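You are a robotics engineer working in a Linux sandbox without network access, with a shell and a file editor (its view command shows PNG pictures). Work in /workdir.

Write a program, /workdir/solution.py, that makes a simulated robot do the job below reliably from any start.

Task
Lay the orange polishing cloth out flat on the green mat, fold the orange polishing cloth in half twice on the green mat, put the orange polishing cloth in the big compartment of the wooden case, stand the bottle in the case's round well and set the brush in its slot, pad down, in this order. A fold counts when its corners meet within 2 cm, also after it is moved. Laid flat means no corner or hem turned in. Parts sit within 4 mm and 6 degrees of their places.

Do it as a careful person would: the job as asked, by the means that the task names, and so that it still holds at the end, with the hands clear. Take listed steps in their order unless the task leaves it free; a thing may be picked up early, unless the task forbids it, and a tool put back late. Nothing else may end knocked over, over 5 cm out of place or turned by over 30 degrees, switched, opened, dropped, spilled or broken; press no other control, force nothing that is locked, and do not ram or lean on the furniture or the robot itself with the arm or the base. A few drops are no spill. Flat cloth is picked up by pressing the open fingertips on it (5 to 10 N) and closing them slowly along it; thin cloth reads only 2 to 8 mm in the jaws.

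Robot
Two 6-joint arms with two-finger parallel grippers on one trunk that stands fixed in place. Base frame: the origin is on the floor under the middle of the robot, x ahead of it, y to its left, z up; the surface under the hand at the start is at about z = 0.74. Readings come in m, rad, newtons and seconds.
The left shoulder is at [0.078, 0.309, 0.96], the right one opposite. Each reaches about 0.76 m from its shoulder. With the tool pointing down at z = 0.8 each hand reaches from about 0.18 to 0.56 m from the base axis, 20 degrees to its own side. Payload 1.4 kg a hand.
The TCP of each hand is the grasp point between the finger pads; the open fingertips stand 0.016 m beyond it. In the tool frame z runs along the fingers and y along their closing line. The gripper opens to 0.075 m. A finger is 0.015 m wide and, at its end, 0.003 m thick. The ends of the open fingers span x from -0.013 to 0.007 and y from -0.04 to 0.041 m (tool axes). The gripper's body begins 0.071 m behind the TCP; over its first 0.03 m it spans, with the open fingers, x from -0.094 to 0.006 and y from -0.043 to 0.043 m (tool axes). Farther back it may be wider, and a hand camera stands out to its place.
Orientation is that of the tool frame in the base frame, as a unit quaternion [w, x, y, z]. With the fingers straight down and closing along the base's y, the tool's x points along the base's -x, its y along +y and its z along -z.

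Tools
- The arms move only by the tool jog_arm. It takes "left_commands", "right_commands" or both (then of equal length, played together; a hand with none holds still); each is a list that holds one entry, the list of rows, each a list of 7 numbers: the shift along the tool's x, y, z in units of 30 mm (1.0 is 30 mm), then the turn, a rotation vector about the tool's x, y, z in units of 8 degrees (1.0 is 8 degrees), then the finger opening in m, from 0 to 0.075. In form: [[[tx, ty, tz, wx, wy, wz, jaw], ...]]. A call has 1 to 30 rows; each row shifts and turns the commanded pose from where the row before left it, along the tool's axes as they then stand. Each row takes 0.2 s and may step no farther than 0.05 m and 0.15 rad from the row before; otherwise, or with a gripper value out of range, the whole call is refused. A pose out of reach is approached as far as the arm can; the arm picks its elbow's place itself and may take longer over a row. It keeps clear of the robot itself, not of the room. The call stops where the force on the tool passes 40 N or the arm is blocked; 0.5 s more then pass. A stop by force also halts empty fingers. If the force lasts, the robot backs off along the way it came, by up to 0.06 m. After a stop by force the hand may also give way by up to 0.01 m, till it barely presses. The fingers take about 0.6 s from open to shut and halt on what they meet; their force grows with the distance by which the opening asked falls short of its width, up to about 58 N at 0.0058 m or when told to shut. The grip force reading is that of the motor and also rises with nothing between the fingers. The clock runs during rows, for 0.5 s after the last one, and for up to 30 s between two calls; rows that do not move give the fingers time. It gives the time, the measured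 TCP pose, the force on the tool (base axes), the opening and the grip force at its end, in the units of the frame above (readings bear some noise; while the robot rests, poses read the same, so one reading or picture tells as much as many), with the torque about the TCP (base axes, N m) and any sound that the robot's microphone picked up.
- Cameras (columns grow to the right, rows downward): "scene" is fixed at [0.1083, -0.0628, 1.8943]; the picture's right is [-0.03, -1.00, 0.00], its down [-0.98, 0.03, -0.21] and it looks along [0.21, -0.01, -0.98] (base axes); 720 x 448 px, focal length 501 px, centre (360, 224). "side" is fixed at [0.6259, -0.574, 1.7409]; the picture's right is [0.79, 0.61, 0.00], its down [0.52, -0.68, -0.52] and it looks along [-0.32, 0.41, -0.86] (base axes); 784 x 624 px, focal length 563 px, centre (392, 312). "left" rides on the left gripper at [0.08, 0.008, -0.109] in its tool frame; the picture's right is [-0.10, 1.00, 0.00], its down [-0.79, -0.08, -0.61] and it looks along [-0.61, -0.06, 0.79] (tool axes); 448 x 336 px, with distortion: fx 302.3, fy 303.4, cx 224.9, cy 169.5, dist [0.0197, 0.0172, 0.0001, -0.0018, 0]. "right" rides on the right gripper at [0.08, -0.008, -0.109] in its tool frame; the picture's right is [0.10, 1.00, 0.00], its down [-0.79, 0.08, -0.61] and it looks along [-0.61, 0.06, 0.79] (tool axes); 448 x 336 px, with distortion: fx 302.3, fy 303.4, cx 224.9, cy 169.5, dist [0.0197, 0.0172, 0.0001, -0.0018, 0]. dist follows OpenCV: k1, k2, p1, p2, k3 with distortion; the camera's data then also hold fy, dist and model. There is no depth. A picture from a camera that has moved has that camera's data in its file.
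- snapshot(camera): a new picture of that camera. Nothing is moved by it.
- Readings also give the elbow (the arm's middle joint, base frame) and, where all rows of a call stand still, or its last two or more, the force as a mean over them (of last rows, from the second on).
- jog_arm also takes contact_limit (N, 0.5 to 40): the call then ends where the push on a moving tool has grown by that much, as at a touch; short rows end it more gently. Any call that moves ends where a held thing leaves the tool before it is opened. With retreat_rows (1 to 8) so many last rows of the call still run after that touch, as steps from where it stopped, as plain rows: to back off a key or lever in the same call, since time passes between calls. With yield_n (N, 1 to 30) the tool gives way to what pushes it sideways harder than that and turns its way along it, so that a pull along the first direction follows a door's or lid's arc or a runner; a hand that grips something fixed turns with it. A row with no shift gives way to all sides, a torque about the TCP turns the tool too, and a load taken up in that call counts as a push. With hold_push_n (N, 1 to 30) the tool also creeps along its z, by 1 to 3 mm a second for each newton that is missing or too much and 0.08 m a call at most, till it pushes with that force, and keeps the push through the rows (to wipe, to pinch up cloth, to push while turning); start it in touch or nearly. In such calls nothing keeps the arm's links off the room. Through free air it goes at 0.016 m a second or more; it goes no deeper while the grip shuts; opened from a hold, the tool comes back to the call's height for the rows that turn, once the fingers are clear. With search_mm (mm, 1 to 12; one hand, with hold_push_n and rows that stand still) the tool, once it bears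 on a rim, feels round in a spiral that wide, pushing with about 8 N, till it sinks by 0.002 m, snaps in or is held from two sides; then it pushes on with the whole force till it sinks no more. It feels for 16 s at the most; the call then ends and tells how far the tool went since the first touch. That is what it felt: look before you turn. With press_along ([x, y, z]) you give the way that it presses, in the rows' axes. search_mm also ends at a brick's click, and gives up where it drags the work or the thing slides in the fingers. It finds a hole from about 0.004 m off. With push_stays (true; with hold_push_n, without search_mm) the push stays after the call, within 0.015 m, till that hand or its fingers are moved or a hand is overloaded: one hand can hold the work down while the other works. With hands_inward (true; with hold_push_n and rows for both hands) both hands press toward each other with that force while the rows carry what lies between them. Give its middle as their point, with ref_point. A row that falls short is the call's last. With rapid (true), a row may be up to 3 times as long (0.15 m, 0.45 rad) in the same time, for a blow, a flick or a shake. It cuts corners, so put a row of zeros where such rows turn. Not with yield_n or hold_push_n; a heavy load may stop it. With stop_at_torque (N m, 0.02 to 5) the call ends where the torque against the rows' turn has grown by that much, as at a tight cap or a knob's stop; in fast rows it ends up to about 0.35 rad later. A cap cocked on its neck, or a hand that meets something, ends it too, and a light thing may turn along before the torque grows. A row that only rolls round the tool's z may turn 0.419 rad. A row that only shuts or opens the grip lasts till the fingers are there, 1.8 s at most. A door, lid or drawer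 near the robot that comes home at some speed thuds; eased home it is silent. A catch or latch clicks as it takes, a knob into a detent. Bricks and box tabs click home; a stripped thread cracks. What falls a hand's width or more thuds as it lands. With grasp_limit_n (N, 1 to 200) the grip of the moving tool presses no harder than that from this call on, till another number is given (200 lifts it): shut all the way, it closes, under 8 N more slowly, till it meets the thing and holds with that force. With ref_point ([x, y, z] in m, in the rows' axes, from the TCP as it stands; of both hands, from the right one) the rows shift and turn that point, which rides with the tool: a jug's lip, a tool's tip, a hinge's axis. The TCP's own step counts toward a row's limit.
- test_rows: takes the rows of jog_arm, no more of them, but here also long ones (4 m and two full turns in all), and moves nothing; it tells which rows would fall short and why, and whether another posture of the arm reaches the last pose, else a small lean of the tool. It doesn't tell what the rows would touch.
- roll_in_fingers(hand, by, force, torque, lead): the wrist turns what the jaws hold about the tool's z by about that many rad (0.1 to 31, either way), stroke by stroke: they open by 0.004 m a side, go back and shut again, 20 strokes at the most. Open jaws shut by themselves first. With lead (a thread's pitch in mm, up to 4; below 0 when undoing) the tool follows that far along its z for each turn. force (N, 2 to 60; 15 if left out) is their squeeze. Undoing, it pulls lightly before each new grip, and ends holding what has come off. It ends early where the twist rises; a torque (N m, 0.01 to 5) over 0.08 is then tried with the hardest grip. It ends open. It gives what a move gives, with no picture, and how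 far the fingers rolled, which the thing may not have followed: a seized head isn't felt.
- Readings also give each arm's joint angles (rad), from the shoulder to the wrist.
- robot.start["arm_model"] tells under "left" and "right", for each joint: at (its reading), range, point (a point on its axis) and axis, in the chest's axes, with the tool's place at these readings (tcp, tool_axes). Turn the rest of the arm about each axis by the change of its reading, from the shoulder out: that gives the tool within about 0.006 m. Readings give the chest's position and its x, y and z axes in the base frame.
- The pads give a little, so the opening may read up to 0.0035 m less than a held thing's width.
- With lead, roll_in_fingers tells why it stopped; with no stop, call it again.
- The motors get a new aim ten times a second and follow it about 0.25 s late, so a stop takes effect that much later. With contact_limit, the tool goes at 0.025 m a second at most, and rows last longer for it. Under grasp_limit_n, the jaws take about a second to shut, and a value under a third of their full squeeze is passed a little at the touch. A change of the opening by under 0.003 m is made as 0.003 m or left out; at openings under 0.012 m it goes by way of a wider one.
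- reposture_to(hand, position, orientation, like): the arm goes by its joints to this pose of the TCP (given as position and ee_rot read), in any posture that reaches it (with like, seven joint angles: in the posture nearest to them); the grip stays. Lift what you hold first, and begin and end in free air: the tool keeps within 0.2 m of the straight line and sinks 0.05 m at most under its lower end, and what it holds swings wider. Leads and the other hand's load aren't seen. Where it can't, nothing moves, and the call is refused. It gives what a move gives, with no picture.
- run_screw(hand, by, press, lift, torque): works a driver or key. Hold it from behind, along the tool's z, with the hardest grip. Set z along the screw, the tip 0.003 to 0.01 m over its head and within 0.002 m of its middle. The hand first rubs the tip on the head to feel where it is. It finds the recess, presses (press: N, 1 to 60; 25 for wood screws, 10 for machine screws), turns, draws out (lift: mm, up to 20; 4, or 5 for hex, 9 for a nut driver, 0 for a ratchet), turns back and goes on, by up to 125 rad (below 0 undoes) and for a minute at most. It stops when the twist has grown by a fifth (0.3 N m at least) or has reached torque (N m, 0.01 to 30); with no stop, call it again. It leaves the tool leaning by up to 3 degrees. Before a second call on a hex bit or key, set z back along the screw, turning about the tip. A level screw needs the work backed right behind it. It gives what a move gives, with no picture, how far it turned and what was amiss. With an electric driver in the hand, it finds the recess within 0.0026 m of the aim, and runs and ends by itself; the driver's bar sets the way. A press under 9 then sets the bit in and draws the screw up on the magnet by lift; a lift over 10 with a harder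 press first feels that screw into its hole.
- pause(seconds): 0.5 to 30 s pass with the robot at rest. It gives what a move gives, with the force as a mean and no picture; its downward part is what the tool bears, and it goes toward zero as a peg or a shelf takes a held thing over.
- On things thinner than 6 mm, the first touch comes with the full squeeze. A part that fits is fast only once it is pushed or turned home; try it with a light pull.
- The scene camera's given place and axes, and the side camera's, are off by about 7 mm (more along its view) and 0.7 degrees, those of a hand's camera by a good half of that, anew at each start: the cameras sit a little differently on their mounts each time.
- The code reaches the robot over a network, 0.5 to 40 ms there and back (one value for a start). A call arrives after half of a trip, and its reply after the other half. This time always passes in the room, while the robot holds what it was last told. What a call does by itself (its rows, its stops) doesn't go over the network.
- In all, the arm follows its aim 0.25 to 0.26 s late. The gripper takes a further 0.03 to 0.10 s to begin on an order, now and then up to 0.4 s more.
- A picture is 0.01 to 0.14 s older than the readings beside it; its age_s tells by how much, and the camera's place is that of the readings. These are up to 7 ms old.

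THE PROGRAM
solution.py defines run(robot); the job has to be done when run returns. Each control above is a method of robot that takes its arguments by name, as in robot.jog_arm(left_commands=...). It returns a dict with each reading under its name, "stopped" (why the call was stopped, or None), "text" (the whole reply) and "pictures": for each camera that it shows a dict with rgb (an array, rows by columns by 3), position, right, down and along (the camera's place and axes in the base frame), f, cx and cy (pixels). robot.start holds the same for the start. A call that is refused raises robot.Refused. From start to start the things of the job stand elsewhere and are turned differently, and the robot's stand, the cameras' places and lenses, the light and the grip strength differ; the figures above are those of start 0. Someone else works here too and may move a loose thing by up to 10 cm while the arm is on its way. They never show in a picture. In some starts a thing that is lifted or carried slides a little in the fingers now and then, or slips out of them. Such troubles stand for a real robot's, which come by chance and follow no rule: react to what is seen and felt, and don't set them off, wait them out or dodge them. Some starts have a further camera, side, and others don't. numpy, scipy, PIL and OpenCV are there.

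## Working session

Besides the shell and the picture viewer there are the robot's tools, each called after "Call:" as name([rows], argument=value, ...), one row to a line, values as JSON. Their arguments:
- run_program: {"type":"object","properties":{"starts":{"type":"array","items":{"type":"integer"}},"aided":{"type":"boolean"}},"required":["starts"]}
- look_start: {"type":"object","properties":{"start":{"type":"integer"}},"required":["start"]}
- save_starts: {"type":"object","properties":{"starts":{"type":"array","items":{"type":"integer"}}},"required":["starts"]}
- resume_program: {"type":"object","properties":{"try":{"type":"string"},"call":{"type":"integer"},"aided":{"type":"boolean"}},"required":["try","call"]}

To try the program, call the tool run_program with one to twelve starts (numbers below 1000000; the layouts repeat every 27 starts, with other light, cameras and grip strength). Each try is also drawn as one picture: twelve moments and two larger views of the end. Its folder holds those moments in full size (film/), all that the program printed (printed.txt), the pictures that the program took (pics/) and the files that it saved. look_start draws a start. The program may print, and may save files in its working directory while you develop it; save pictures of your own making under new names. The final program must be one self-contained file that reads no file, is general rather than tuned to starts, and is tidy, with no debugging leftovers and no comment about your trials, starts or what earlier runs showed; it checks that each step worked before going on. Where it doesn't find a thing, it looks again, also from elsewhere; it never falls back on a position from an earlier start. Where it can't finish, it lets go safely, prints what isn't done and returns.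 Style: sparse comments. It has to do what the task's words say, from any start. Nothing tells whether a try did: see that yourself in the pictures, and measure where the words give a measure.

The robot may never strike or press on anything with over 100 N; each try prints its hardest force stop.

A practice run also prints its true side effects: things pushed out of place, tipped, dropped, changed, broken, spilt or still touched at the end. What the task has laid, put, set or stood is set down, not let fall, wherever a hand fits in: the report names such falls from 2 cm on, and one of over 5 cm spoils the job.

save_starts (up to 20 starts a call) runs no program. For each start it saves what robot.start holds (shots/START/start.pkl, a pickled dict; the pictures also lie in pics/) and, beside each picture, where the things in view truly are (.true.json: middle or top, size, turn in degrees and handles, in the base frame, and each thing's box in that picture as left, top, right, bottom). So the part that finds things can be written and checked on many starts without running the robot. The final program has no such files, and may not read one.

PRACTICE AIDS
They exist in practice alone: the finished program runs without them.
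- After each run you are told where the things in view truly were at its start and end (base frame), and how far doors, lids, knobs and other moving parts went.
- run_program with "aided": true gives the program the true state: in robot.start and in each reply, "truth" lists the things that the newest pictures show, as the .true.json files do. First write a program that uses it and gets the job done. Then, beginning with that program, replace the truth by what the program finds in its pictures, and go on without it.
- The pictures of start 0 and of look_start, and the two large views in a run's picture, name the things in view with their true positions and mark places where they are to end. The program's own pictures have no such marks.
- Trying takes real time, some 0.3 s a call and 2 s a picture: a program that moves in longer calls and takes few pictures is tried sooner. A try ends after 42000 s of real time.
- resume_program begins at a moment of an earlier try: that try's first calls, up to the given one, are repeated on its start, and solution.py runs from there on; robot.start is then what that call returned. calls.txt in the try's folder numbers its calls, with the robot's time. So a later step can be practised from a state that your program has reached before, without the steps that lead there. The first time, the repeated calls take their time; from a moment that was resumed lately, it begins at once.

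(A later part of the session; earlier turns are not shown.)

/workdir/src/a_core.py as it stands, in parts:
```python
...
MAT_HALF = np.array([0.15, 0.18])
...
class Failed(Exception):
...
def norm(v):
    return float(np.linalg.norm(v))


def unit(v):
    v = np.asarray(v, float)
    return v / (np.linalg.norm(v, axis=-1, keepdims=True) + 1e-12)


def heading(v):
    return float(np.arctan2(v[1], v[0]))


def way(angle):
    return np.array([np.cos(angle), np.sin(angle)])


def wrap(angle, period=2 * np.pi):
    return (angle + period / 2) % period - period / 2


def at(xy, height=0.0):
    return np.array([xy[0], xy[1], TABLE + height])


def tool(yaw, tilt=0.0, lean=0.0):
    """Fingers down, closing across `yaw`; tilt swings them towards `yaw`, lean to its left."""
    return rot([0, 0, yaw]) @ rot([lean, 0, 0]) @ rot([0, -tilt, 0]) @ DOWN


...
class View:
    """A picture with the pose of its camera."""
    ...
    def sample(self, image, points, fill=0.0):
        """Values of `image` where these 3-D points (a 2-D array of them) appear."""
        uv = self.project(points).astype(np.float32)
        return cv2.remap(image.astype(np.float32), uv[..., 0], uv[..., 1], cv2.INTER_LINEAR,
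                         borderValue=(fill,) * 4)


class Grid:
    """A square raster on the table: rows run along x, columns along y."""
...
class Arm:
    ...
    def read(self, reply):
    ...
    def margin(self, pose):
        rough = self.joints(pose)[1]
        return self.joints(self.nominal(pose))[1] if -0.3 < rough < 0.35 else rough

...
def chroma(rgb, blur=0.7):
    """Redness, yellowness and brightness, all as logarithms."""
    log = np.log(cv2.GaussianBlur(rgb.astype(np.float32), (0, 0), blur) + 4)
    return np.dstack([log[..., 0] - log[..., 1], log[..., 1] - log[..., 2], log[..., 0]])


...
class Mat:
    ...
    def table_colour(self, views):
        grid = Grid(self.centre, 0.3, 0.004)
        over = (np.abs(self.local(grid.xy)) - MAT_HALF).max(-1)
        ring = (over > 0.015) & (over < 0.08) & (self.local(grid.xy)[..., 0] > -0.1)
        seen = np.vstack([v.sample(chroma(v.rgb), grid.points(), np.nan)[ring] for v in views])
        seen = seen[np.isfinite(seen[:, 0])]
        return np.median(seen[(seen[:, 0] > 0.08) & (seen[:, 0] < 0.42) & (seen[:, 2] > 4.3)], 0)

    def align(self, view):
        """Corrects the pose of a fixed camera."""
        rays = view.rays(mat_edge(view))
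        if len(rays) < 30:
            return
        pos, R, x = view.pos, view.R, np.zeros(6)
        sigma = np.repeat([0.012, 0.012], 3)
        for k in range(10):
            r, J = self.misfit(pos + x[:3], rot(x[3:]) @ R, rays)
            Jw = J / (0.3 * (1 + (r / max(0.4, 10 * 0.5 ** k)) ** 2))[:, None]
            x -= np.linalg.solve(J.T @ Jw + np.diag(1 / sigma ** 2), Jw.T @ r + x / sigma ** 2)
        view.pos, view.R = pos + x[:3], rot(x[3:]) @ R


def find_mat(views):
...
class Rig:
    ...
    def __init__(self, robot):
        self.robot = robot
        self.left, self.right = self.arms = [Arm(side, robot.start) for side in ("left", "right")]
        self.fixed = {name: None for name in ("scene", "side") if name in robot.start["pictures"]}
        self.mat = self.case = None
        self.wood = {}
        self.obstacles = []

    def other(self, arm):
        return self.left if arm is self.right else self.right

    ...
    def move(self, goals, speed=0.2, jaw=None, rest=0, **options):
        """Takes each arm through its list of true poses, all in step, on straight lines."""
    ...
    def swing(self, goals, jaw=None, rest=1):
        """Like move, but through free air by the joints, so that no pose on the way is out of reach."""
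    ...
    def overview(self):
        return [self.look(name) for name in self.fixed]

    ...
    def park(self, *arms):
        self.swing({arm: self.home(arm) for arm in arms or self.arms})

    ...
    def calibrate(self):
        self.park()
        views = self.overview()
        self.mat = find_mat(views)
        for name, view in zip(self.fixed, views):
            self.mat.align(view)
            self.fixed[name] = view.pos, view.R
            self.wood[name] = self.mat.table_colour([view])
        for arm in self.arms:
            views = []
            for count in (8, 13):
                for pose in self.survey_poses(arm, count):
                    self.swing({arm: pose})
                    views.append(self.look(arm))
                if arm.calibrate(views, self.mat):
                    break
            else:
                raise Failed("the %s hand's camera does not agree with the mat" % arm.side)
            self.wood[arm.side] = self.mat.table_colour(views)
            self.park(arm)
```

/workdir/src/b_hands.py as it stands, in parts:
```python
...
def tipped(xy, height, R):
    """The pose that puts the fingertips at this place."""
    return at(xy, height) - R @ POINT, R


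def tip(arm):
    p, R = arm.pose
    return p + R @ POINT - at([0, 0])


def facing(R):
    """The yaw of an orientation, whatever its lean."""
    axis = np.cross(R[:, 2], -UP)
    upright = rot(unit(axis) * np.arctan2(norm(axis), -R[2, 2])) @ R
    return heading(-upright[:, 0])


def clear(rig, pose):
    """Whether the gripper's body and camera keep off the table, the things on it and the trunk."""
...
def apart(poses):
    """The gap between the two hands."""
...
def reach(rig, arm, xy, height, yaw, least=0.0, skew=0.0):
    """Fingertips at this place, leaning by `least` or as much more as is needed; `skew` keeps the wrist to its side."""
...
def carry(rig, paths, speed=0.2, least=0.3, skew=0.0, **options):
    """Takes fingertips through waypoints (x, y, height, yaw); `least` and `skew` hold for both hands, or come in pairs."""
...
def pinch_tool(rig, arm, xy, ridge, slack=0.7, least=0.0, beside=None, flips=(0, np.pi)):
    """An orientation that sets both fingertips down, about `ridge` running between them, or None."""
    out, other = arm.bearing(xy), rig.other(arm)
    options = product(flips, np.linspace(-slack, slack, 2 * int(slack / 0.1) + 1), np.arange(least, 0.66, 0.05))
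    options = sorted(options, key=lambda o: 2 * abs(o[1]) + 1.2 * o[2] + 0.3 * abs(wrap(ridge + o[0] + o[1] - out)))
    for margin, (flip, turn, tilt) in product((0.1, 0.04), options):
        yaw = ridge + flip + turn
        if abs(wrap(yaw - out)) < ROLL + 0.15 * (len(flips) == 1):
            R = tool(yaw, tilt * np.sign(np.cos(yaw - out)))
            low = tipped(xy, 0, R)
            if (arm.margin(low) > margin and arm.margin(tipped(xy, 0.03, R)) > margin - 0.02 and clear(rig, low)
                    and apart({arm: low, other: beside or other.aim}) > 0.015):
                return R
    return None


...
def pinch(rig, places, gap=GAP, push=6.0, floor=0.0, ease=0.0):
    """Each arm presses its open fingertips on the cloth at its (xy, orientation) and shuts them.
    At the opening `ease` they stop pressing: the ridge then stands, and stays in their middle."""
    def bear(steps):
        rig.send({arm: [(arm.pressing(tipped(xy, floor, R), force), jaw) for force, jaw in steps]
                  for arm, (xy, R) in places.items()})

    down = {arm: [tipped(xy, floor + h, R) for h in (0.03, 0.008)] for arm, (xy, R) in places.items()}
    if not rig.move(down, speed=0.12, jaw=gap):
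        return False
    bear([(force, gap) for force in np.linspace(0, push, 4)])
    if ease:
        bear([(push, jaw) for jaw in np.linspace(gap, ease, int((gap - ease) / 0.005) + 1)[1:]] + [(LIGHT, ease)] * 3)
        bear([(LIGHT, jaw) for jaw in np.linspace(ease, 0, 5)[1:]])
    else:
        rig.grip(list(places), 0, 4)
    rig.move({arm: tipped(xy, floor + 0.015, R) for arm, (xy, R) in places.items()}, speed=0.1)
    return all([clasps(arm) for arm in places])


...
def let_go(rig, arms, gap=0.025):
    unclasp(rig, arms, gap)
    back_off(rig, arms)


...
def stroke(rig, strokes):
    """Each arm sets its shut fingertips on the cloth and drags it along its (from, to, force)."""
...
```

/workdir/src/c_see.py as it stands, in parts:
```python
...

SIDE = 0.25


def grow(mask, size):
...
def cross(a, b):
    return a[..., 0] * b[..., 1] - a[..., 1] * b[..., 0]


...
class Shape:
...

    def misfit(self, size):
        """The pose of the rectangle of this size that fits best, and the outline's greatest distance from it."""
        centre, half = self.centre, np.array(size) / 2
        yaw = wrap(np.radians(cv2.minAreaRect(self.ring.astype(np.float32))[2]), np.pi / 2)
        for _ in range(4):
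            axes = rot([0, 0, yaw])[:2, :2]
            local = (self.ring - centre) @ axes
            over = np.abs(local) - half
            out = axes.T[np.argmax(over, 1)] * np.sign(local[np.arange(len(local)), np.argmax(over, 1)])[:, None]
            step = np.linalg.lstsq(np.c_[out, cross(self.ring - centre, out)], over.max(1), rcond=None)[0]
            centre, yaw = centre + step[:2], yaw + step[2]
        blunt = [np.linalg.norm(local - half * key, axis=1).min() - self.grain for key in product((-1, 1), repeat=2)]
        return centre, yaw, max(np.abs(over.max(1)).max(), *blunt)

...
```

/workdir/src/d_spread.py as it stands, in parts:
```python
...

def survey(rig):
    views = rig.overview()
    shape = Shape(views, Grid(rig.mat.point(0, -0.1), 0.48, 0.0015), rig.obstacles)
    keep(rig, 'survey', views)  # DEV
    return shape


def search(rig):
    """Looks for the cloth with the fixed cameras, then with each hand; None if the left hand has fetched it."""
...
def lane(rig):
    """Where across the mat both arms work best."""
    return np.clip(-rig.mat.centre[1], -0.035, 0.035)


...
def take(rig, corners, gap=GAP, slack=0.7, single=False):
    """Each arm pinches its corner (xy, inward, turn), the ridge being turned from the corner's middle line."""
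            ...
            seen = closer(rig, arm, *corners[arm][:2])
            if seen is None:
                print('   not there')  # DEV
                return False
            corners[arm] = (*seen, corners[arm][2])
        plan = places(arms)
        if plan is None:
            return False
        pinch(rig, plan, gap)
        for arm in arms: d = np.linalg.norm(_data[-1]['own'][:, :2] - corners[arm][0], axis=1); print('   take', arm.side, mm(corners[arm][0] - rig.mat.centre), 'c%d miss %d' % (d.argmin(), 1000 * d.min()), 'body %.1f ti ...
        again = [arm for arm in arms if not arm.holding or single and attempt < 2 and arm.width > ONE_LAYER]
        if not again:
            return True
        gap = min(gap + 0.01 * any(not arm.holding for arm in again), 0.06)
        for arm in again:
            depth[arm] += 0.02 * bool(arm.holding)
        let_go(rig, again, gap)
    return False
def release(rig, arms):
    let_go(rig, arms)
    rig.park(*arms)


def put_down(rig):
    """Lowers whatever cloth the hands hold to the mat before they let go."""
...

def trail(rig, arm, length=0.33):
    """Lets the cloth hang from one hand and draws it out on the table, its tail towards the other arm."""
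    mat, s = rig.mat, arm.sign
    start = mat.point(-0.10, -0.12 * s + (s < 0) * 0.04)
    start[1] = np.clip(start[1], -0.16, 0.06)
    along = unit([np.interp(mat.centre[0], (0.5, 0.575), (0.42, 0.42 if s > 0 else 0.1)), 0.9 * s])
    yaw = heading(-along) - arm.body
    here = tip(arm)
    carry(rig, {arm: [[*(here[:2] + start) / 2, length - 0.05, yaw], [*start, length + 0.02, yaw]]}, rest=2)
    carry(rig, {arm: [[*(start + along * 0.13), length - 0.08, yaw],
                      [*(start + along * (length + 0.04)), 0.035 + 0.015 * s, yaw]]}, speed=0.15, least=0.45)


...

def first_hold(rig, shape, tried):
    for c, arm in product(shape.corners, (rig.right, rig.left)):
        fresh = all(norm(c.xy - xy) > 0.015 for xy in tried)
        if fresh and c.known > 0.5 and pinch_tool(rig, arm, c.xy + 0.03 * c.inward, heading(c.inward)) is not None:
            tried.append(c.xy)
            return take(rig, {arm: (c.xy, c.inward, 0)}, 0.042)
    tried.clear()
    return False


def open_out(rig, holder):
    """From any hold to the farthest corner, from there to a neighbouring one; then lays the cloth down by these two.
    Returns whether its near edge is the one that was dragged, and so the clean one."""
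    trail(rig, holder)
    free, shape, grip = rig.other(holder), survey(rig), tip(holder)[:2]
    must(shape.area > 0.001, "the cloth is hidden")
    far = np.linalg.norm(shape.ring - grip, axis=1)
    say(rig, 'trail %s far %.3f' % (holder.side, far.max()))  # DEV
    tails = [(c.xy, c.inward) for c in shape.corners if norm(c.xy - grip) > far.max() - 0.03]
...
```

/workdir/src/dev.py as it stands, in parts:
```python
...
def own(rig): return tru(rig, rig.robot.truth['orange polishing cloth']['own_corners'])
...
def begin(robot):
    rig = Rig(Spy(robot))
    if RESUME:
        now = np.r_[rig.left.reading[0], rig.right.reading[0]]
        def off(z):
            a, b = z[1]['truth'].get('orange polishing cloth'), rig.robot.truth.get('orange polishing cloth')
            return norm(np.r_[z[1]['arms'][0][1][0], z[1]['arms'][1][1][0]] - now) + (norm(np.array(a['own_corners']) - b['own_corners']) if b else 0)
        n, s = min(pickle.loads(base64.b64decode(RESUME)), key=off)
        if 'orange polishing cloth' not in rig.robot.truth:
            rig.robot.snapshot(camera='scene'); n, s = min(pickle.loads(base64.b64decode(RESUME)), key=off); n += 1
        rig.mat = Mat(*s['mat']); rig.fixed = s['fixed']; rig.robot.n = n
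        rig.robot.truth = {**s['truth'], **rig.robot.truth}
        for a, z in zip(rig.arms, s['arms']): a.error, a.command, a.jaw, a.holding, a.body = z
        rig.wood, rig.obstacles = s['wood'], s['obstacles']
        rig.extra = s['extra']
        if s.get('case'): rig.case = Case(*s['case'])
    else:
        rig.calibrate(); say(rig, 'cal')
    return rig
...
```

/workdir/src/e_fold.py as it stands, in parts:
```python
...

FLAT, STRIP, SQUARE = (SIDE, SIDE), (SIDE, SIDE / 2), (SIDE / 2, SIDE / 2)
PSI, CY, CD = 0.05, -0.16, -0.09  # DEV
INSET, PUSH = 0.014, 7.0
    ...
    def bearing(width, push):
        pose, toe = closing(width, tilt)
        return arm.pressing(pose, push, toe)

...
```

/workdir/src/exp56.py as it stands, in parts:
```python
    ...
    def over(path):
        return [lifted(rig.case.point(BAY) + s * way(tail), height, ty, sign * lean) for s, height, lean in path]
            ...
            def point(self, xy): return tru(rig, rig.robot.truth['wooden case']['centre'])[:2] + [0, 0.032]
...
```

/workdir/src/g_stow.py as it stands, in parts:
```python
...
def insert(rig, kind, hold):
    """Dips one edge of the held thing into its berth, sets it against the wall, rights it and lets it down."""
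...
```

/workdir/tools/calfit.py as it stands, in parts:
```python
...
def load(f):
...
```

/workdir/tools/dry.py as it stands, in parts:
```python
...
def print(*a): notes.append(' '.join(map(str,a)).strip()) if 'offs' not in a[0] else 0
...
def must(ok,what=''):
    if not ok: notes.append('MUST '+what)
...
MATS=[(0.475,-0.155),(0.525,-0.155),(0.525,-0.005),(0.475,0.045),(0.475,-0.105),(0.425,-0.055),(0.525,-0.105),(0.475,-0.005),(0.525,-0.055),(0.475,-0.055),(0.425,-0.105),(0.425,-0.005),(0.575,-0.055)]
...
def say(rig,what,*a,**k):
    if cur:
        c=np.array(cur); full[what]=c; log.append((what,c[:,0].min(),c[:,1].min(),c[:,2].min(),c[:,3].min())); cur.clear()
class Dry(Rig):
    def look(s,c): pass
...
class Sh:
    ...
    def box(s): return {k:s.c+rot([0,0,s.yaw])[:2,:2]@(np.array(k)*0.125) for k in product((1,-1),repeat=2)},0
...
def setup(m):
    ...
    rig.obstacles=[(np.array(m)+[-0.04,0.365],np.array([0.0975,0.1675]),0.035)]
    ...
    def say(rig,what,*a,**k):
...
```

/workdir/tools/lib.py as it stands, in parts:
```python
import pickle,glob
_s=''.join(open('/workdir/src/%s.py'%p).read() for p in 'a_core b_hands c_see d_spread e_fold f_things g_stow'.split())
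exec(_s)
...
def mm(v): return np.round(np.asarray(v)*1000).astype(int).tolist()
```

View /workdir/view/t.png

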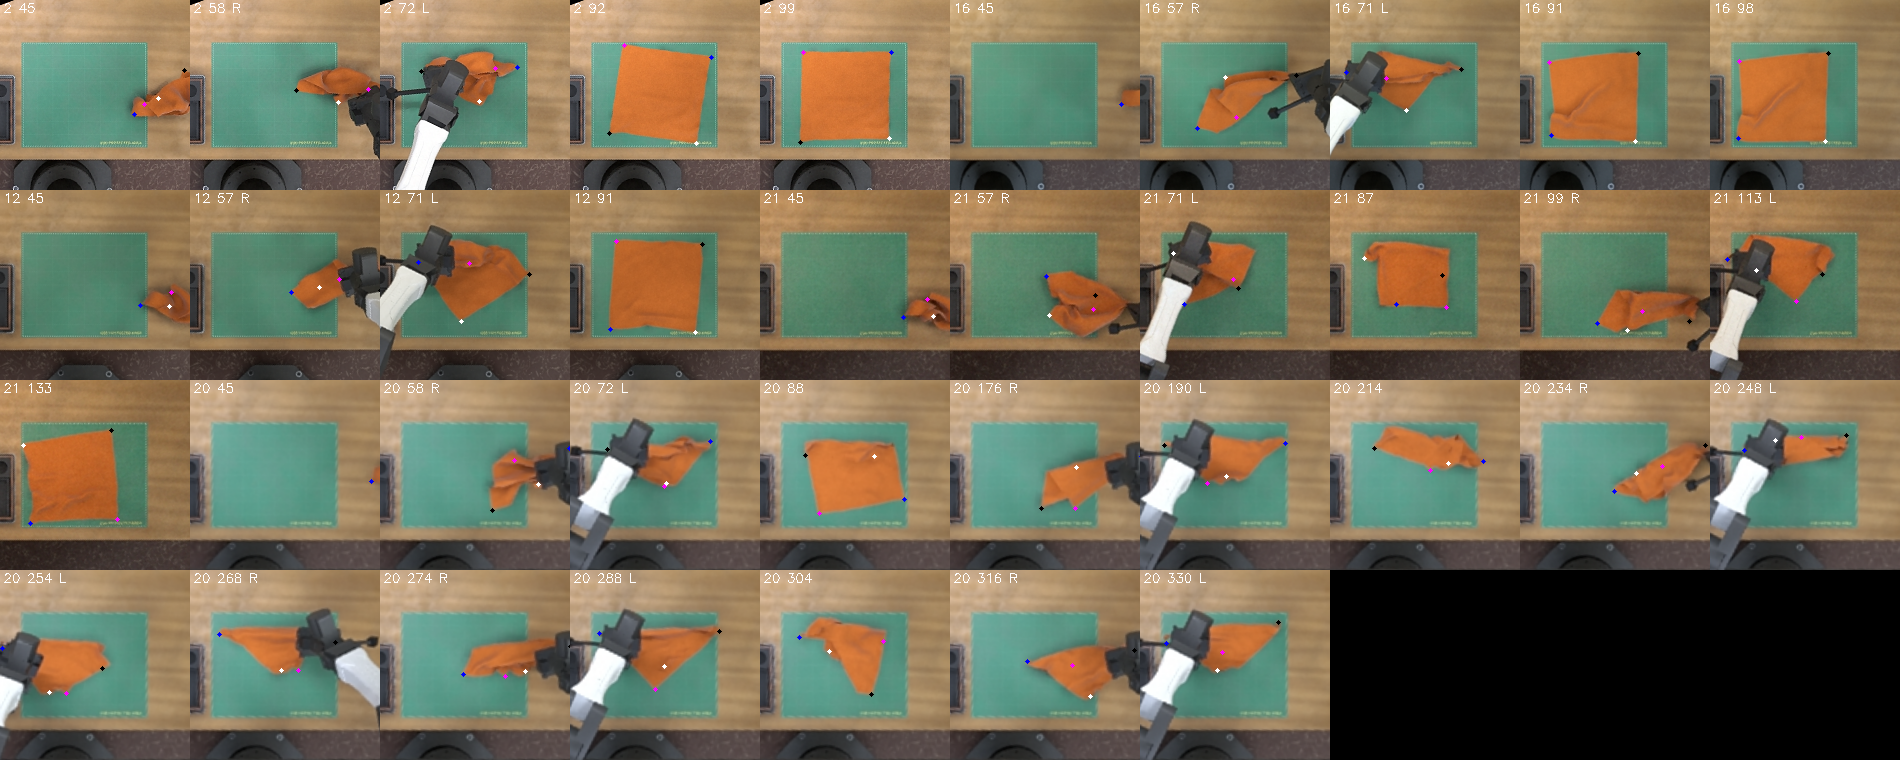

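```bash
cd /workdir && cp -r src src_bak_127 && python3 - <<'E'
import re
def sub(f,a,b):
    s=open(f).read(); assert s.count(a)==1,(f,a,s.count(a)); open(f,'w').write(s.replace(a,b))
def cut(f,a,b,new):
    s=open(f).read(); i=s.index(a); j=s.index(b,i) if b else len(s); open(f,'w').write(s[:i]+new+s[j:])
open('tools/ed.py','w').write('''def sub(f,a,b):
    f='/workdir/src/'+f+'.py'; s=open(f).read(); assert s.count(a)==1,(f,a,s.count(a)); open(f,'w').write(s.replace(a,b))
def cut(f,a,b,new):
    f='/workdir/src/'+f+'.py'; s=open(f).read(); i=s.index(a); j=s.index(b,i) if b else len(s); open(f,'w').write(s[:i]+new+s[j:])
''')
exec(open('tools/ed.py').read())
sub('a_core','''    def align(self, view):''','''    def table_edge(self, views):
        """The x of the table's near edge: where the colour of the bare strip before the mat ends."""
        xs = -MAT_HALF[0] - np.arange(0.012, 0.12, 0.001)
        points = np.array([[at(self.point(x, y)) for y in np.arange(-0.25, 0.2, 0.005)] for x in xs])
        found = []
        for view in views:
            tones = view.sample(chroma(view.rgb), points)
            bare = np.abs(tones[0] - self.table_colour([view])).sum(-1) < 0.5
            found += list(xs[np.argmax(np.abs(tones - tones[0]).sum(-1) > 0.45, 0)][bare])
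        return float(np.median(found))

    def align(self, view):''')
sub('a_core','''        self.mat = self.case = None''','''        self.mat = self.edge = self.case = None''')
sub('a_core','''            self.wood[name] = self.mat.table_colour([view])
''','''            self.wood[name] = self.mat.table_colour([view])
        self.edge = self.mat.table_edge(views)
''')
sub('dev',"rig.extra = s['extra']","rig.extra = s['extra']; rig.edge = -0.185")
sub('b_hands','''    for margin, (flip, turn, tilt) in product((0.1, 0.04), options):''','''    for (margin, room), (flip, turn, tilt) in product(((0.1, 0.04), (0.1, 0.015), (0.04, 0.015)), options):''')
sub('b_hands','''beside or other.aim}) > 0.015):''','''beside or other.aim}) > room):''')
sub('c_see','''    def misfit(self, size):
        """The pose of the rectangle of this size that fits best, and the outline's greatest distance from it."""''','''    def misfit(self, size, curl=0.0):
        """The pose of the rectangle of this size that fits best, and the outline's greatest distance from it.
        Corners that curl up look short, so they get this allowance."""''')
sub('c_see','''        return centre, yaw, max(np.abs(over.max(1)).max(), *blunt)''','''        stray = np.abs(over.max(1)) - curl * (over.min(1) > -0.03)
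        return centre, yaw, max(stray.max(), max(blunt) - curl)''')
cut('d_spread','def trail(','def first_hold','''def trail(rig, arm, length):
    """Lets the cloth hang from one hand and draws it out on the table, its tail towards the other arm."""
    mat, s = rig.mat, arm.sign
    start = mat.point(-0.09, -0.12 * s + (s < 0) * 0.03)
    start[1] = np.clip(start[1], -0.18, 0.06)
    along = unit([np.interp(mat.centre[0], (0.5, 0.575), (0.42, 0.42 if s > 0 else 0.1)), 0.9 * s])
    yaw = heading(-along) - arm.body
    carry(rig, {arm: [[*(tip(arm)[:2] + start) / 2, 0.28, yaw], [*start, 0.35, yaw]]}, rest=2)
    carry(rig, {arm: [[*(start + along * 0.12), length - 0.04, yaw],
                      [*(start + along * (length + 0.07)), 0.035 + 0.015 * s, yaw]]}, speed=0.15, least=0.45, skew=0.6)


def sweep(rig, span, path, inward, **options):
    """Takes both hands abreast through waypoints (x on the mat, height)."""
    paths = {arm: [[*rig.mat.point(x, lane(rig) + arm.sign * span / 2), height, -arm.sign * inward - arm.body]
                   for x, height in path] for arm in rig.arms}

    def room(leaning):
        return min(apart({arm: reach(rig, arm, w[:2], w[2], w[3], *leaning) for arm, w in zip(paths, stop)})
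                   for stop in zip(*paths.values()))

    leanings = (0.4, 0), (0.45, 0.4), (0.5, 0.8), (0.7, 0.4), (0.8, 0.8)
    least, skew = next((leaning for leaning in leanings if room(leaning) > 0.025), None) or max(leanings, key=room)
    carry(rig, paths, least=least, skew=skew, **options)


def between(rig):
    return norm((tip(rig.left) - tip(rig.right))[:2])


def hang(rig, span, x, inward):
    sweep(rig, min(between(rig), span), [(0.0, 0.22)], inward)
    sweep(rig, span, [(x, 0.225)], inward, rest=2)
    say(rig, '  hang %.3f of %.3f' % (between(rig), span))  # DEV


def lay_away(rig, inward):
    """Draws the cloth down on the mat away from the robot, which brings its lowest corners to the front."""
    span = between(rig) + 0.012
    hang(rig, span, -0.14, inward)
    sweep(rig, span, [(-0.05, 0.165), (0.085, 0.015)], inward, speed=0.15)


def lay_flat(rig):
    """Draws the cloth towards the robot till its near hem hangs over the table's edge, where it falls open."""
    span, inward = min(between(rig) + 0.02, 0.238), np.pi / 4
    hang(rig, span, 0.12, inward)
    sweep(rig, span, [(0.02, 0.165), (-0.08, 0.08)], inward, speed=0.15)
    sweep(rig, span, [(-0.12, 0.05), (rig.edge, 0.04), (rig.edge - 0.01, 0.015)], inward, speed=0.15)
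    shape = survey(rig, rig.arms)
    lying = ~shape.bare & (np.abs(rig.mat.local(shape.grid.xy) - (rig.edge + 0.14, lane(rig))) < (0.06, 0.17)).all(-1)
    say(rig, '  lying %d' % (1e4 * lying.sum() * shape.grid.step ** 2))  # DEV
    if lying.sum() * shape.grid.step ** 2 < 0.012:
        lay_away(rig, inward)
    release(rig, rig.arms)


def draw_up(rig, shape):
    """Drags the cloth by its far corners from the table's edge to the middle of the mat."""
    corners = shape.box()[0]
    half = np.array([SIDE, min(norm(corners[1, 1] - corners[1, -1]) + 0.008, SIDE)]) / 2
    if half[1] > 0.08:
        drag_corners(rig, corners, half, (1, 1), (1, -1))
    return survey(rig)


def berth(rig, half, key):
    return rig.mat.point(*((-0.008, lane(rig)) + (half + 0.002) * np.array(key)))


def drag_corners(rig, corners, half, *keys):
    stroke(rig, {arm: (corners[key] - 0.014 * np.array(key), berth(rig, half, key) - 0.014 * np.array(key), 3.0)
                 for arm, key in zip(rig.arms, keys)})


''')
cut('d_spread','def open_out',None,'''def take_tail(rig, holder):
    """The free hand takes the corner that is farthest from the other one's hold."""
    length = 0.27
    for _ in range(3):
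        trail(rig, holder, length)
        shape, grip = survey(rig), tip(holder)[:2]
        must(shape.area > 0.001, "the cloth is hidden")
        far = np.linalg.norm(shape.ring - grip, axis=1)
        say(rig, 'trail %s far %.3f' % (holder.side, far.max()))  # DEV
        tails = [(c.xy, c.inward) for c in shape.corners if norm(c.xy - grip) > far.max() - 0.03]
        xy, inward = tails[0] if tails else (shape.ring[np.argmax(far)], shape.inward[np.argmax(far)])
        if take(rig, {rig.other(holder): (xy, inward, 0)}, 0.04):
            return True
        release(rig, [rig.other(holder)])
        length = np.clip(far.max() - 0.015, 0.19, 0.3)
    return False


def open_out(rig, holder):
    """From any hold to the farthest corner, from there to a neighbouring one; then lays the cloth down by these two."""
    if not take_tail(rig, holder):
        return put_down(rig)
    lay_away(rig, np.pi / 2)
    holder, free = rig.other(holder), holder
    let_go(rig, [free])
    peer(rig, free, rig.mat.point(0, lane(rig)))
    shape, grip = survey(rig, [free]), tip(holder)[:2]
    say(rig, 'folded')  # DEV
    print('   corners', [(mm(c.xy - rig.mat.centre), mm(norm(c.xy - grip)), round(float(c.cost), 1), round(float(max(u @ unit(grip - c.xy) for u in c.sides)), 2), 'T' if np.linalg.norm(own(rig)[:, :2] - c.xy, axis=1).min() < 0.01 else '') for c in shape.corners[:3]])  # DEV
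    c = next((c for c in shape.corners if 0.14 < norm(c.xy - grip) < 0.26 and c.xy[0] < grip[0] - 0.07), None)
    if c and take(rig, {free: (c.xy, c.inward, np.pi / 4 * np.sign(cross(c.inward, grip - c.xy)))}, single=True):
        lay_flat(rig)


def peer(rig, arm, xy):
    """Turns the hand's camera on this place from the arm's own side, clear of the other hand."""
    for tilt in (0.0, 0.15, 0.3, 0.45):
        R = tool(arm.bearing(xy) - 0.5 * arm.sign, tilt)
        pose = at(xy) - R @ (arm.lens + 0.33 * unit([-0.6, 0, 0.8])), R
        if arm.margin(pose) > 0.05 and clear(rig, pose) and apart({arm: pose, rig.other(arm): rig.other(arm).aim}) > 0.04:
            return rig.swing({arm: pose})
    return rig.park(arm)


def stretch(rig, shape):
    """Drags the corners, two opposite ones at a time, to where those of the flat cloth belong."""
    done, misfits = None, []
    for _ in range(4):
        misfits.append(shape.misfit(FLAT)[2])
        corners, _ = shape.box()
        moves = {key: berth(rig, SIDE / 2, key) - xy for key, xy in corners.items()}
        say(rig, '  stretch misfit %d moves %d' % (1000 * shape.misfit(FLAT, 0.004)[2], 1000 * max(map(norm, moves.values()))))  # DEV
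        if done and is_flat(rig, shape) or len(misfits) > 2 and misfits[-1] > 0.6 * misfits[-3]:
            break
        done = -done if done else max((1, -1), key=lambda k: moves[-k, 1] @ [-k, 1] + moves[k, -1] @ [k, -1])
        drag_corners(rig, corners, SIDE / 2, (-done, 1), (done, -1))
        shape = survey(rig)
        must(shape.area > 0.5 * SIDE ** 2, "the cloth has been rumpled")
    return shape


def is_flat(rig, shape):
    centre, yaw, misfit = shape.misfit(FLAT, 0.004)
    return (misfit < 0.0065 and abs(yaw - rig.mat.yaw) < 0.12 and abs(rig.mat.local(centre)[1] - lane(rig)) < 0.02
            and (np.abs(rig.mat.local(shape.ring)) < MAT_HALF).all())


def relay(rig, shape):
    """Takes a half spread cloth by its near edge and lays it anew."""
    corners, _ = shape.box()
    ahead = heading(corners[-1, 1] - corners[-1, -1]) - np.pi / 2
    say(rig, 'relay')  # DEV
    taken = take(rig, {arm: (corners[-1, arm.sign], way(ahead - arm.sign * np.pi / 4), -arm.sign * np.pi / 4)
                       for arm in rig.arms}, slack=0.6)
    if taken:
        lay_flat(rig)
    return taken


def spread(rig):
    tried, relays, trails = [], 0, 0
    for _ in range(60):
        try:
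            holder = next((arm for arm in rig.arms if arm.holding), None)
            if holder and trails < 3:
                release(rig, [rig.other(holder)])
                relays, trails = 0, trails + 1
                open_out(rig, holder)
                continue
            put_down(rig)
            trails, shape = 0, search(rig)
            if shape is None:
                continue
            local = rig.mat.local(shape.ring)
            if local[:, 0].min() < rig.edge + 0.008 and np.abs(local[:, 1]).max() < 0.25:
                say(rig, 'over1')  # DEV
                shape = draw_up(rig, shape)
                must(shape.area > 0.001, "the cloth is hidden")
            say(rig, 'free area %.2f stray %d' % (shape.area / SIDE ** 2, 1000 * shape.box()[1]))  # DEV
            if shape.area > 0.88 * SIDE ** 2 and shape.box()[1] < 0.02:
                shape = stretch(rig, shape)
            if is_flat(rig, shape):
                return shape
            if shape.area > 0.6 * SIDE ** 2 and relays < 2 + 2 * (shape.area > 0.92 * SIDE ** 2):
                relays += 1 if relay(rig, shape) else 2
            else:
                first_hold(rig, shape, tried)
        except Setback as setback:
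            print("Trying again:", setback)
    raise Failed("the cloth would not lie flat")
''')
sub('d_spread','''def survey(rig):
    views = rig.overview()''','''def survey(rig, arms=()):
    views = rig.overview() + [rig.look(arm) for arm in arms]''')
sub('d_spread','''        pinch(rig, plan, gap)
''','''        if pinch(rig, plan, gap) is None:
            return False
''')
sub('b_hands','''    if not rig.move(down, speed=0.12, jaw=gap):
        return False''','''    if not rig.move(down, speed=0.12, jaw=gap):
        return None''')
sub('e_fold','''FLAT, STRIP, SQUARE = (SIDE, SIDE), (SIDE, SIDE / 2), (SIDE / 2, SIDE / 2)
''','')
sub('c_see','''SIDE = 0.25
''','''SIDE = 0.25
FLAT, STRIP, SQUARE = (SIDE, SIDE), (SIDE, SIDE / 2), (SIDE / 2, SIDE / 2)
''')
E
cat > tools/t6.py <<'E'
import sys; sys.path.insert(0,'/workdir/tools')
from lib import *
for s in range(40):
    st=pickle.load(open('shots/%d/start.pkl'%s,'rb'))
    vs=[View(st['pictures'][n]) for n in ('scene','side') if n in st['pictures']]
    mat=find_mat(vs)
    for v in vs: mat.align(v)
    print(s,[mm(mat.table_edge(v)) for v in (vs,vs[:1])],end=' ')
E
python3 tools/t6.py; cat tools/dry.py | head -50; sed -n 26,200p src/g_stow.py
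```

```text
0 [-185, -185] 1 [-185, -185] 2 [-185, -184] 3 [-185, -186] 4 [-186, -187] 5 [-185, -185] 6 [-186, -186] 7 [-185, -187] 8 [-185, -186] 9 [-185, -186] 10 [-185, -186] 11 [-185, -185] 12 [-185, -186] 13 [-185, -185] 14 [-185, -185] 15 [-185, -185] 16 [-185, -185] 17 [-186, -185] 18 [-185, -186] 19 [-185, -186] 20 [-185, -186] 21 [-186, -186] 22 [-186, -185] 23 [-185, -186] 24 [-185, -187] 25 [-185, -186] 26 [-184, -184] 27 [-186, -186] 28 [-186, -186] 29 [-185, -186] 30 [-184, -184] 31 [-185, -186] 32 [-185, -186] 33 [-186, -186] 34 [-185, -185] 35 [-186, -186] 36 [-185, -184] 37 [-185, -186] 38 [-185, -186] 39 [-185, -186] import sys,pickle,numpy as np,re
src=''.join(open(f'/workdir/src/{p}.py').read() for p in 'a_core b_hands c_see d_spread e_fold f_things g_stow'.split())
exec(src)
import builtins
notes=[]; V=1
def print(*a): notes.append(' '.join(map(str,a)).strip()) if 'offs' not in a[0] else 0
def all3(*a): pass
def shot(*a): pass
def mm(v): return np.round(np.asarray(v)*1000).astype(int).tolist()
last=[]
def Shape(*a): return last[-1]
def keep(*a,**k): pass
def unmoved(*a): return True
def must(ok,what=''):
    if not ok: notes.append('MUST '+what)
start=pickle.load(open('/workdir/shots/0/start.pkl','rb'))
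class RB: pass
rb=RB(); rb.start=start
MATS=[(0.475,-0.155),(0.525,-0.155),(0.525,-0.005),(0.475,0.045),(0.475,-0.105),(0.425,-0.055),(0.525,-0.105),(0.475,-0.005),(0.525,-0.055),(0.475,-0.055),(0.425,-0.105),(0.425,-0.005),(0.575,-0.055)]
log=[]; cur=[]; full={}
def say(rig,what,*a,**k):
    if cur:
        c=np.array(cur); full[what]=c; log.append((what,c[:,0].min(),c[:,1].min(),c[:,2].min(),c[:,3].min())); cur.clear()
class Dry(Rig):
    def look(s,c): pass
    def send(s,plan,**o):
        for i in range(max(map(len,plan.values()))):
            for a,st in plan.items():
                a.command,a.jaw=st[min(i,len(st)-1)]; a.reading=a.command; a.width=max(a.jaw,0.002)
            cur.append([*(a.joints(a.command)[1] if a in plan else 9 for a in s.arms),apart({a:a.aim for a in s.arms}),min(clear(s,raised(a.aim,0.006+max(0,-(a.aim[0]+a.aim[1]@POINT)[2]+TABLE))) for a in s.arms)])
        return True
class Sh:
    def __init__(s,c,yaw,size):
        s.c,s.yaw=np.array(c),yaw; last.append(s); h=np.array(size)/2
        t=np.linspace(-1,1,30); s.ring=s.c+np.vstack([np.c_[t*h[0],0*t+k*h[1]] for k in(1,-1)]+[np.c_[0*t+k*h[0],t*h[1]] for k in (1,-1)])@rot([0,0,yaw])[:2,:2].T
    def box(s): return {k:s.c+rot([0,0,s.yaw])[:2,:2]@(np.array(k)*0.125) for k in product((1,-1),repeat=2)},0
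    def misfit(s,size): return s.c,s.yaw,0.003
def setup(m):
    rig=Dry(rb); rig.mat=Mat(np.array(m),0.0); rig.case=Case(at(np.array(m)+[-0.04,0.323]))
    rig.obstacles=[(np.array(m)+[-0.04,0.365],np.array([0.0975,0.1675]),0.035)]
    rig.park(); cur.clear(); log.clear(); notes.clear()
    return rig
def chain_all(m,only=''):
    rig=setup(m); marks={}
    global say
    old=say
    def say(rig,what,*a,**k):
        marks[what]=(tip(rig.left)+tip(rig.right))[:2]/2; old(rig,what)
    fold_once(rig,Sh(rig.mat.point(-0.008,lane(rig)),0,FLAT)); back_off(rig,rig.arms); rig.park(); say(rig,'free1')
    c=marks['down1']+way(PSI+np.pi/2)*(0.0625-0.015)+0.007*way(PSI)

def locate_case(rig):
    for views in vantages(rig):
        rig.case = find_case(rig, views)
        if rig.case:
            rig.obstacles = [(rig.case.point(TRAY_CENTRE), np.abs(rig.case.R[:2, :2]) @ TRAY_HALF, 0.035)]
            return views
    raise Failed("the case is not to be seen")


def locate(rig, kind):
    """The thing as the hand's camera shows it from close by."""
    find = find_bottle if kind is Bottle else find_brush
    for views in chain([locate_case(rig)], vantages(rig)):
        found = sorted((t for view in views for t in find(rig, view)), key=lambda t: -t.score - t.faintest)
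        for thing in found[:2]:
            tell(rig, 'coarse', thing)  # DEV
            view = inspect(rig, rig.left, thing.p + thing.R[:, 2] * 0.03)
            thing.fit(view, 0.006, 0.06)
            tell(rig, 'close', thing, view)  # DEV
            if thing.shows(view) or thing.fit(view, 0.005, 0.1, 0.005, 0.12).shows(view):
                return thing
    raise Failed("the %s is not to be seen" % kind.name)


def settle(rig, arm, pose, within, **options):
    """Goes to the pose and makes up for what the soft joints leave."""
    if not rig.move({arm: pose}, rest=1, **options):
        return False
    for _ in range(4):
        (p, R), miss = arm.aim, pose[0] - arm.pose[0]
        if norm(miss * [1, 1, 0.4]) < within or norm(miss) > 0.008:
            break
        rig.move({arm: (p + 0.8 * miss, R)}, rest=1)
    print('     settle', _, np.round((pose[0] - arm.pose[0]) * 1000, 1))  # DEV
    return norm(pose[0] - arm.pose[0]) < 0.005


def holding(thing, hold):
    """The tool's pose for this pose of the thing; `hold` is the tool's pose in the thing's frame."""
    return thing.p + thing.R @ hold[0], thing.R @ hold[1]


def hold_of(thing, pose):
    return thing.R.T @ (pose[0] - thing.p), thing.R.T @ pose[1]


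def held(kind, hold, pose):
    R = pose[1] @ hold[1].T
    return kind(pose[0] - R @ hold[0], R)


def raised(pose, height):
    return pose[0] + UP * height, pose[1]


def upright(rig, kind, xy, height):
    yaw = rig.left.bearing(xy) if kind is Bottle else wrap(heading(rig.case.R[:, 0]), np.pi)
    return kind(at(xy, height), rot([0, 0, yaw]))


def berth(rig, kind, height=FLOOR):
    return upright(rig, kind, rig.case.point(WELL if kind is Bottle else SLOT), height)


def route(rig, thing, detour):
    """Poses on the way to the berth; the detour leads low round the case instead of over the cloth."""
    kind, (x, y) = type(thing), rig.case.local(thing.p)
    if detour and kind is Bottle and (y > 0.135 or x > 0.11):
        stops = [(x, y, 0.022), (0.128, min(y, 0.25), 0.022), (0.128, WELL[1], 0.022), (0.128, WELL[1], 0.046)]
        stops = [upright(rig, kind, rig.case.point(stop[:2]), stop[2]) for stop in stops]
        return stops + [berth(rig, kind, 0.046)]
    return [kind(at(thing.p, 0.06), thing.R), berth(rig, kind, 0.06), berth(rig, kind, 0.046)]


def plan_grasp(rig, thing):
    """A hold, and a route, that the arm can keep from end to end."""
    arm, kind = rig.left, type(thing)
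    ahead = way(arm.bearing(thing.p))
    if kind is Bottle:
        side = unit(np.cross(thing.R[:, 2], np.r_[ahead, 0]))
        thing.R = np.c_[np.cross(side, thing.R[:, 2]), side, thing.R[:, 2]]
    elif thing.R[:2, 0] @ ahead < 0:
        thing.R = thing.R @ rot([0, 0, np.pi])
    for detour, most in ((True, 0.75), (False, 1.0)):
        stops = route(rig, thing, detour)
        for tilt in np.arange(0.3, most, 0.05):
            hold = UP * kind.handle, tool(0, tilt)
            if min(arm.margin(holding(t, hold)) for t in [thing, berth(rig, kind), *stops]) > 0.13:
                print('   tilt', tilt, detour)  # DEV
                return hold, detour
    raise Failed("the %s is out of reach" % kind.name)


def pick(rig, thing, hold):
    """Grips the thing, making sure on the way that it is still there; returns the hold as it came out."""
    arm = rig.left
    for back, go in ((0.075, rig.swing), (0.03, rig.move)):
        p, R = holding(thing, hold)
        go({arm: (p - R[:, 2] * back, R)}, jaw=thing.gap, rest=1)
        view = rig.look(arm)
        thing.fit(view, 0.004, 0.03 * isinstance(thing, Brush))
        tell(rig, 'near', thing, view)  # DEV
        if not thing.shows(view):
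            return None
    if not settle(rig, arm, holding(thing, hold), 0.0015, speed=0.06):
        return None
    rig.grip([arm], 0, 2, grasp_limit_n=25)
    print('   width', arm.width, arm.grip)  # DEV
    view = rig.look(arm)
    thing.fit(view, 0.002, 0.02 * isinstance(thing, Brush))
    tell(rig, 'gripped', thing, view)  # DEV
    if not (0.026 < arm.width < 0.036 and thing.shows(view)):
        return None
    arm.holding = 0.02
    return hold_of(thing, arm.pose)


def review(rig, kind, hold):
    """Looks at the held thing over its berth: corrects the case's pose and returns the hold as it now is."""
    view = rig.look(rig.left)
    tell(rig, 'expected', held(kind, hold, view.tool))  # DEV
    near, far = (held(kind, hold, view.tool).fit(view, 0.001 * k, 0.01 * (kind is Brush), 0.004 * k, 0.03 * k)
                 for k in (1, 3))
    thing = far if far.score > near.score + 0.08 else near
    tell(rig, 'carried', thing, view)  # DEV
    view.hide(thing.p + thing.bulk @ thing.R.T)
    rig.case.fit(view, 0.003, 0.005)
    tell(rig, 'case', rig.case)  # DEV
    return hold_of(thing, view.tool) if thing.shows(view) and rig.case.score > 0.3 else None


def leaning(goal, shift, height, roll, pitch):
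    """The thing over its berth, its toe dipped and shifted towards the nearest walls."""
    R = goal.R @ rot(goal.lean * [0, pitch, 0]) @ rot(goal.lean * [roll, 0, 0])
    toe = goal.p + goal.R @ (goal.toe - goal.play * shift) + UP * (goal.mouth - FLOOR + height)
    return type(goal)(toe - R @ goal.toe, R)


def insert(rig, kind, hold):
    """Dips one edge of the held thing into its berth, sets it against the wall, rights it and lets it down."""
    arm, goal, depth = rig.left, berth(rig, kind), kind.mouth - FLOOR
    above, entered = (-1, 0.003, 1, 1, 0), (0, -0.01, 0, 0, 1.2)
    settle(rig, arm, holding(leaning(goal, *above[:4]), hold), 0.001, speed=0.08)
    slack = (arm.aim[0] - arm.pose[0]) * [1, 1, 0]

    def follow(*path):
        steps = []
        for *stage, push in np.vstack([np.linspace(a, b, 4)[1:] for a, b in zip(path, path[1:])]):
            p, R = holding(leaning(goal, *stage), hold)
            steps.append((arm.pressing((p + slack * stage[3], R), push, -hold[0] @ hold[1]), 0))
        rig.send({arm: steps + steps[-1:]})
        print('      path', np.round(1000 * (held(kind, hold, arm.pose).p - goal.p), 1), arm.force)  # DEV
        return held(kind, hold, arm.pose).p[2] - goal.p[2]

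    return (follow(above, (-1, -0.005, 1, 1, 1.2), (0.75, -0.006, 1, 1, 1.2), (0.65, -0.007, 0, 1, 1.2),
                   (0.5, -0.009, 0, 0.3, 1.2), entered) < depth - 0.004
            and follow(entered, (-0.35, -depth - 0.004, 0, 0, 1.5)) < 0.004)


def withdraw(rig, kind):
    arm = rig.left
    arm.holding = 0.0
    rig.grip([arm], 0.041, 2, grasp_limit_n=200)
    rig.move({arm: raised(arm.pose, 0.03)}, speed=0.08)
    here = tip(arm)
    rig.move({arm: reach(rig, arm, here[:2], 0.13, facing(arm.aim[1]), np.arccos(-arm.aim[1][2, 2]))}, jaw=kind.gap)


def is_stowed(rig, kind):
    view = inspect(rig, rig.left, berth(rig, kind, 0.04).p)
    thing = berth(rig, kind)
    thing.sunk = kind.mouth - FLOOR
    shown = thing.fit(view, 0.004, 0.03 * (kind is Brush)).shows(view)
    tell(rig, 'end', thing, view)  # DEV
```

```bash
cd /workdir && sed -i 's/berth(/corner_goal(/g' src/d_spread.py && head -41 tools/dry.py | grep -v "^def Shape" > tools/dry0.py && cat > tools/dry2.py <<'E'
exec(open('/workdir/tools/dry0.py').read())
import time
class S2:
    grid=Grid([0.5,0],0.5,0.01); bare=np.zeros((101,101),bool)
def survey(*a): return S2
for m in MATS:
    out=[]
    for hs in ('right','left'):
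        rig=setup(m); rig.edge=-0.185; h=getattr(rig,hs); f=rig.other(h); t0=time.time()
        rig.swing({h:reach(rig,h,rig.mat.point(0,0),0.02,h.bearing(m),0.3)}); cur.clear(); h.body=0.0
        trail(rig,h,0.27); say(rig,'t')
        al=unit([np.interp(m[0],(0.5,0.575),(0.42,0.42 if h.sign>0 else 0.1)),0.9*h.sign])
        ok=''.join('+' if pinch_tool(rig,f,tip(h)[:2]-al*(d-0.035),heading(al)) is not None else '-' for d in (0.2,0.23,0.26,0.29,0.32))
        xy=tip(h)[:2]-al*0.25; R=pinch_tool(rig,f,xy,heading(al)); f.body=wrap(heading(al)-facing(R)); rig.swing({f:tipped(xy,0.015,R)}); cur.clear()
        lay_away(rig,np.pi/2); say(rig,'a'); let_go(rig,[h]); peer(rig,h,rig.mat.point(0,lane(rig))); ph=mm(tip(h)[2]); say(rig,'p')
        xy=rig.mat.point(-0.04,lane(rig)); R=pinch_tool(rig,h,xy,-h.sign*np.pi/4); h.body=wrap(-facing(R)); rig.swing({h:tipped(xy,0.015,R)}); cur.clear()
        lay_flat(rig); say(rig,'rel')
        builtins.print(m,hs[0],ok,ph,' '.join('%s %.2f/%d%s'%(w.strip()[:2],min(a,b),1000*c,'' if d else '!') for w,a,b,c,d in log),'%.0fs'%(time.time()-t0))
E
python3 tools/dry2.py
```

```text
Traceback (most recent call last):
  File "/workdir/tools/dry2.py", line 9, in <module>
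    rig=setup(m); rig.edge=-0.185; h=getattr(rig,hs); f=rig.other(h); t0=time.time()
                  ^^^^^^^^
AttributeError: 'NoneType' object has no attribute 'edge' and no __dict__ for setting new attributes
```

```bash
cd /workdir && echo "    return rig" >> tools/dry0.py && python3 tools/dry2.py
```

```text
(0.475, -0.155) r +++++ 139 t 0.13/290 ha 0.16/44 a 0.18/71 p 0.43/65 ha 0.13/11 ly 0.18/50 re 0.31/61! 1s
(0.475, -0.155) l +++++ 118 t 0.12/162 ha 0.17/35 a 0.18/71 p 0.18/70 ha 0.12/-4 ly 0.17/42 re 0.31/58 1s
(0.525, -0.155) r +++++ 139 t 0.12/306 ha 0.14/55 a 0.14/72 p 0.31/72 ha 0.13/8 ly 0.18/50 re 0.31/63 1s
(0.525, -0.155) l +++++ 95 t 0.12/174 ha 0.14/32 a 0.14/72 p 0.16/81 ha 0.12/3 ly 0.18/42 re 0.31/57 2s
(0.525, -0.005) r +++++ 139 t 0.12/264 ha 0.17/47 a 0.23/70 p 0.11/49 ha 0.13/1 ly 0.17/44 re 0.31/66 2s
(0.525, -0.005) l +++++ 138 t 0.13/215 ha 0.14/31 a 0.23/70 p 0.11/48 ha 0.13/1 ly 0.17/44 re 0.31/66 2s
(0.475, 0.045) r +++++ 139 t 0.12/242 ha 0.21/33 a 0.36/73 p 0.25/52 ha 0.12/2 ly 0.17/44 re 0.31/64! 2s
(0.475, 0.045) l +++++ 138 t 0.12/231 ha 0.20/27 a 0.36/73 p 0.29/53 ha 0.12/9 ly 0.20/46 re 0.31/66! 1s
(0.475, -0.105) r +++++ 139 t 0.12/252 ha 0.15/30 a 0.28/73 p 0.38/61 ha 0.12/10 ly 0.19/49 re 0.31/64! 1s
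(0.475, -0.105) l +++++ 138 t 0.12/162 ha 0.27/35 a 0.28/73 p 0.10/42 ha 0.12/0 ly 0.17/43 re 0.31/61 2s
(0.425, -0.055) r +++++ 139 t 0.13/224 ha 0.25/22 a 0.47/78 p 0.41/61 ha 0.13/16 ly 0.18/46! re 0.31/129! 1s
(0.425, -0.055) l +++++ 138 t 0.13/146 ha 0.44/37 a 0.47/78 p 0.35/54 ha 0.15/14 ly 0.20/46! re 0.31/131! 1s
(0.525, -0.105) r +++++ 139 t 0.13/273 ha 0.13/51 a 0.14/70 p 0.25/58 ha 0.13/7 ly 0.19/49 re 0.31/66 1s
(0.525, -0.105) l +++++ 118 t 0.12/174 ha 0.13/32 a 0.14/70 p 0.14/72 ha 0.12/-3 ly 0.20/44 re 0.31/62 2s
(0.475, -0.005) r +++++ 139 t 0.12/242 ha 0.21/33 a 0.37/73 p 0.27/53 ha 0.13/9 ly 0.17/45 re 0.31/66! 1s
(0.475, -0.005) l +++++ 138 t 0.12/197 ha 0.26/28 a 0.37/73 p 0.27/52 ha 0.13/9 ly 0.17/45 re 0.31/66! 1s
(0.525, -0.055) r +++++ 139 t 0.12/264 ha 0.17/46 a 0.19/70 p 0.16/51 ha 0.12/5 ly 0.18/46 re 0.31/66 3s
(0.525, -0.055) l +++++ 118 t 0.12/177 ha 0.20/31 a 0.19/70 p 0.19/70 ha 0.13/0 ly 0.20/44 re 0.31/65 3s
(0.475, -0.055) r +++++ 139 t 0.12/242 ha 0.21/32 a 0.35/73 p 0.31/56 ha 0.13/10 ly 0.18/46 re 0.31/66! 2s
(0.475, -0.055) l +++++ 138 t 0.12/164 ha 0.35/34 a 0.35/73 p 0.24/49 ha 0.12/3 ly 0.20/43 re 0.31/64! 3s
(0.425, -0.105) r +++++ 139 t 0.12/237 ha 0.20/19 a 0.40/77 p 0.47/67 ha 0.13/16 ly 0.17/49! re 0.31/71! 2s
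(0.425, -0.105) l +++++ 138 t 0.12/142 ha 0.37/38 a 0.40/77 p 0.25/45 ha 0.13/2 ly 0.17/43! re 0.31/125! 3s
(0.425, -0.005) r +++++ 139 t 0.12/224 ha 0.25/22 a 0.49/78 p 0.38/58 ha 0.13/15 ly 0.21/45! re 0.31/129! 3s
(0.425, -0.005) l +++++ 138 t 0.12/178 ha 0.38/31 a 0.49/78 p 0.38/57 ha 0.13/15 ly 0.21/45! re 0.31/129! 3s
(0.575, -0.055) r +++++ 119 t 0.12/279 ha 0.15/62 a 0.12/69 p 0.13/78 ha 0.12/-2 ly 0.18/46 re 0.31/60 3s
(0.575, -0.055) l +++++ 118 t 0.12/187 ha 0.15/40 a 0.12/69 p 0.12/78 ha 0.12/0 ly 0.19/43 re 0.31/59 3s
```

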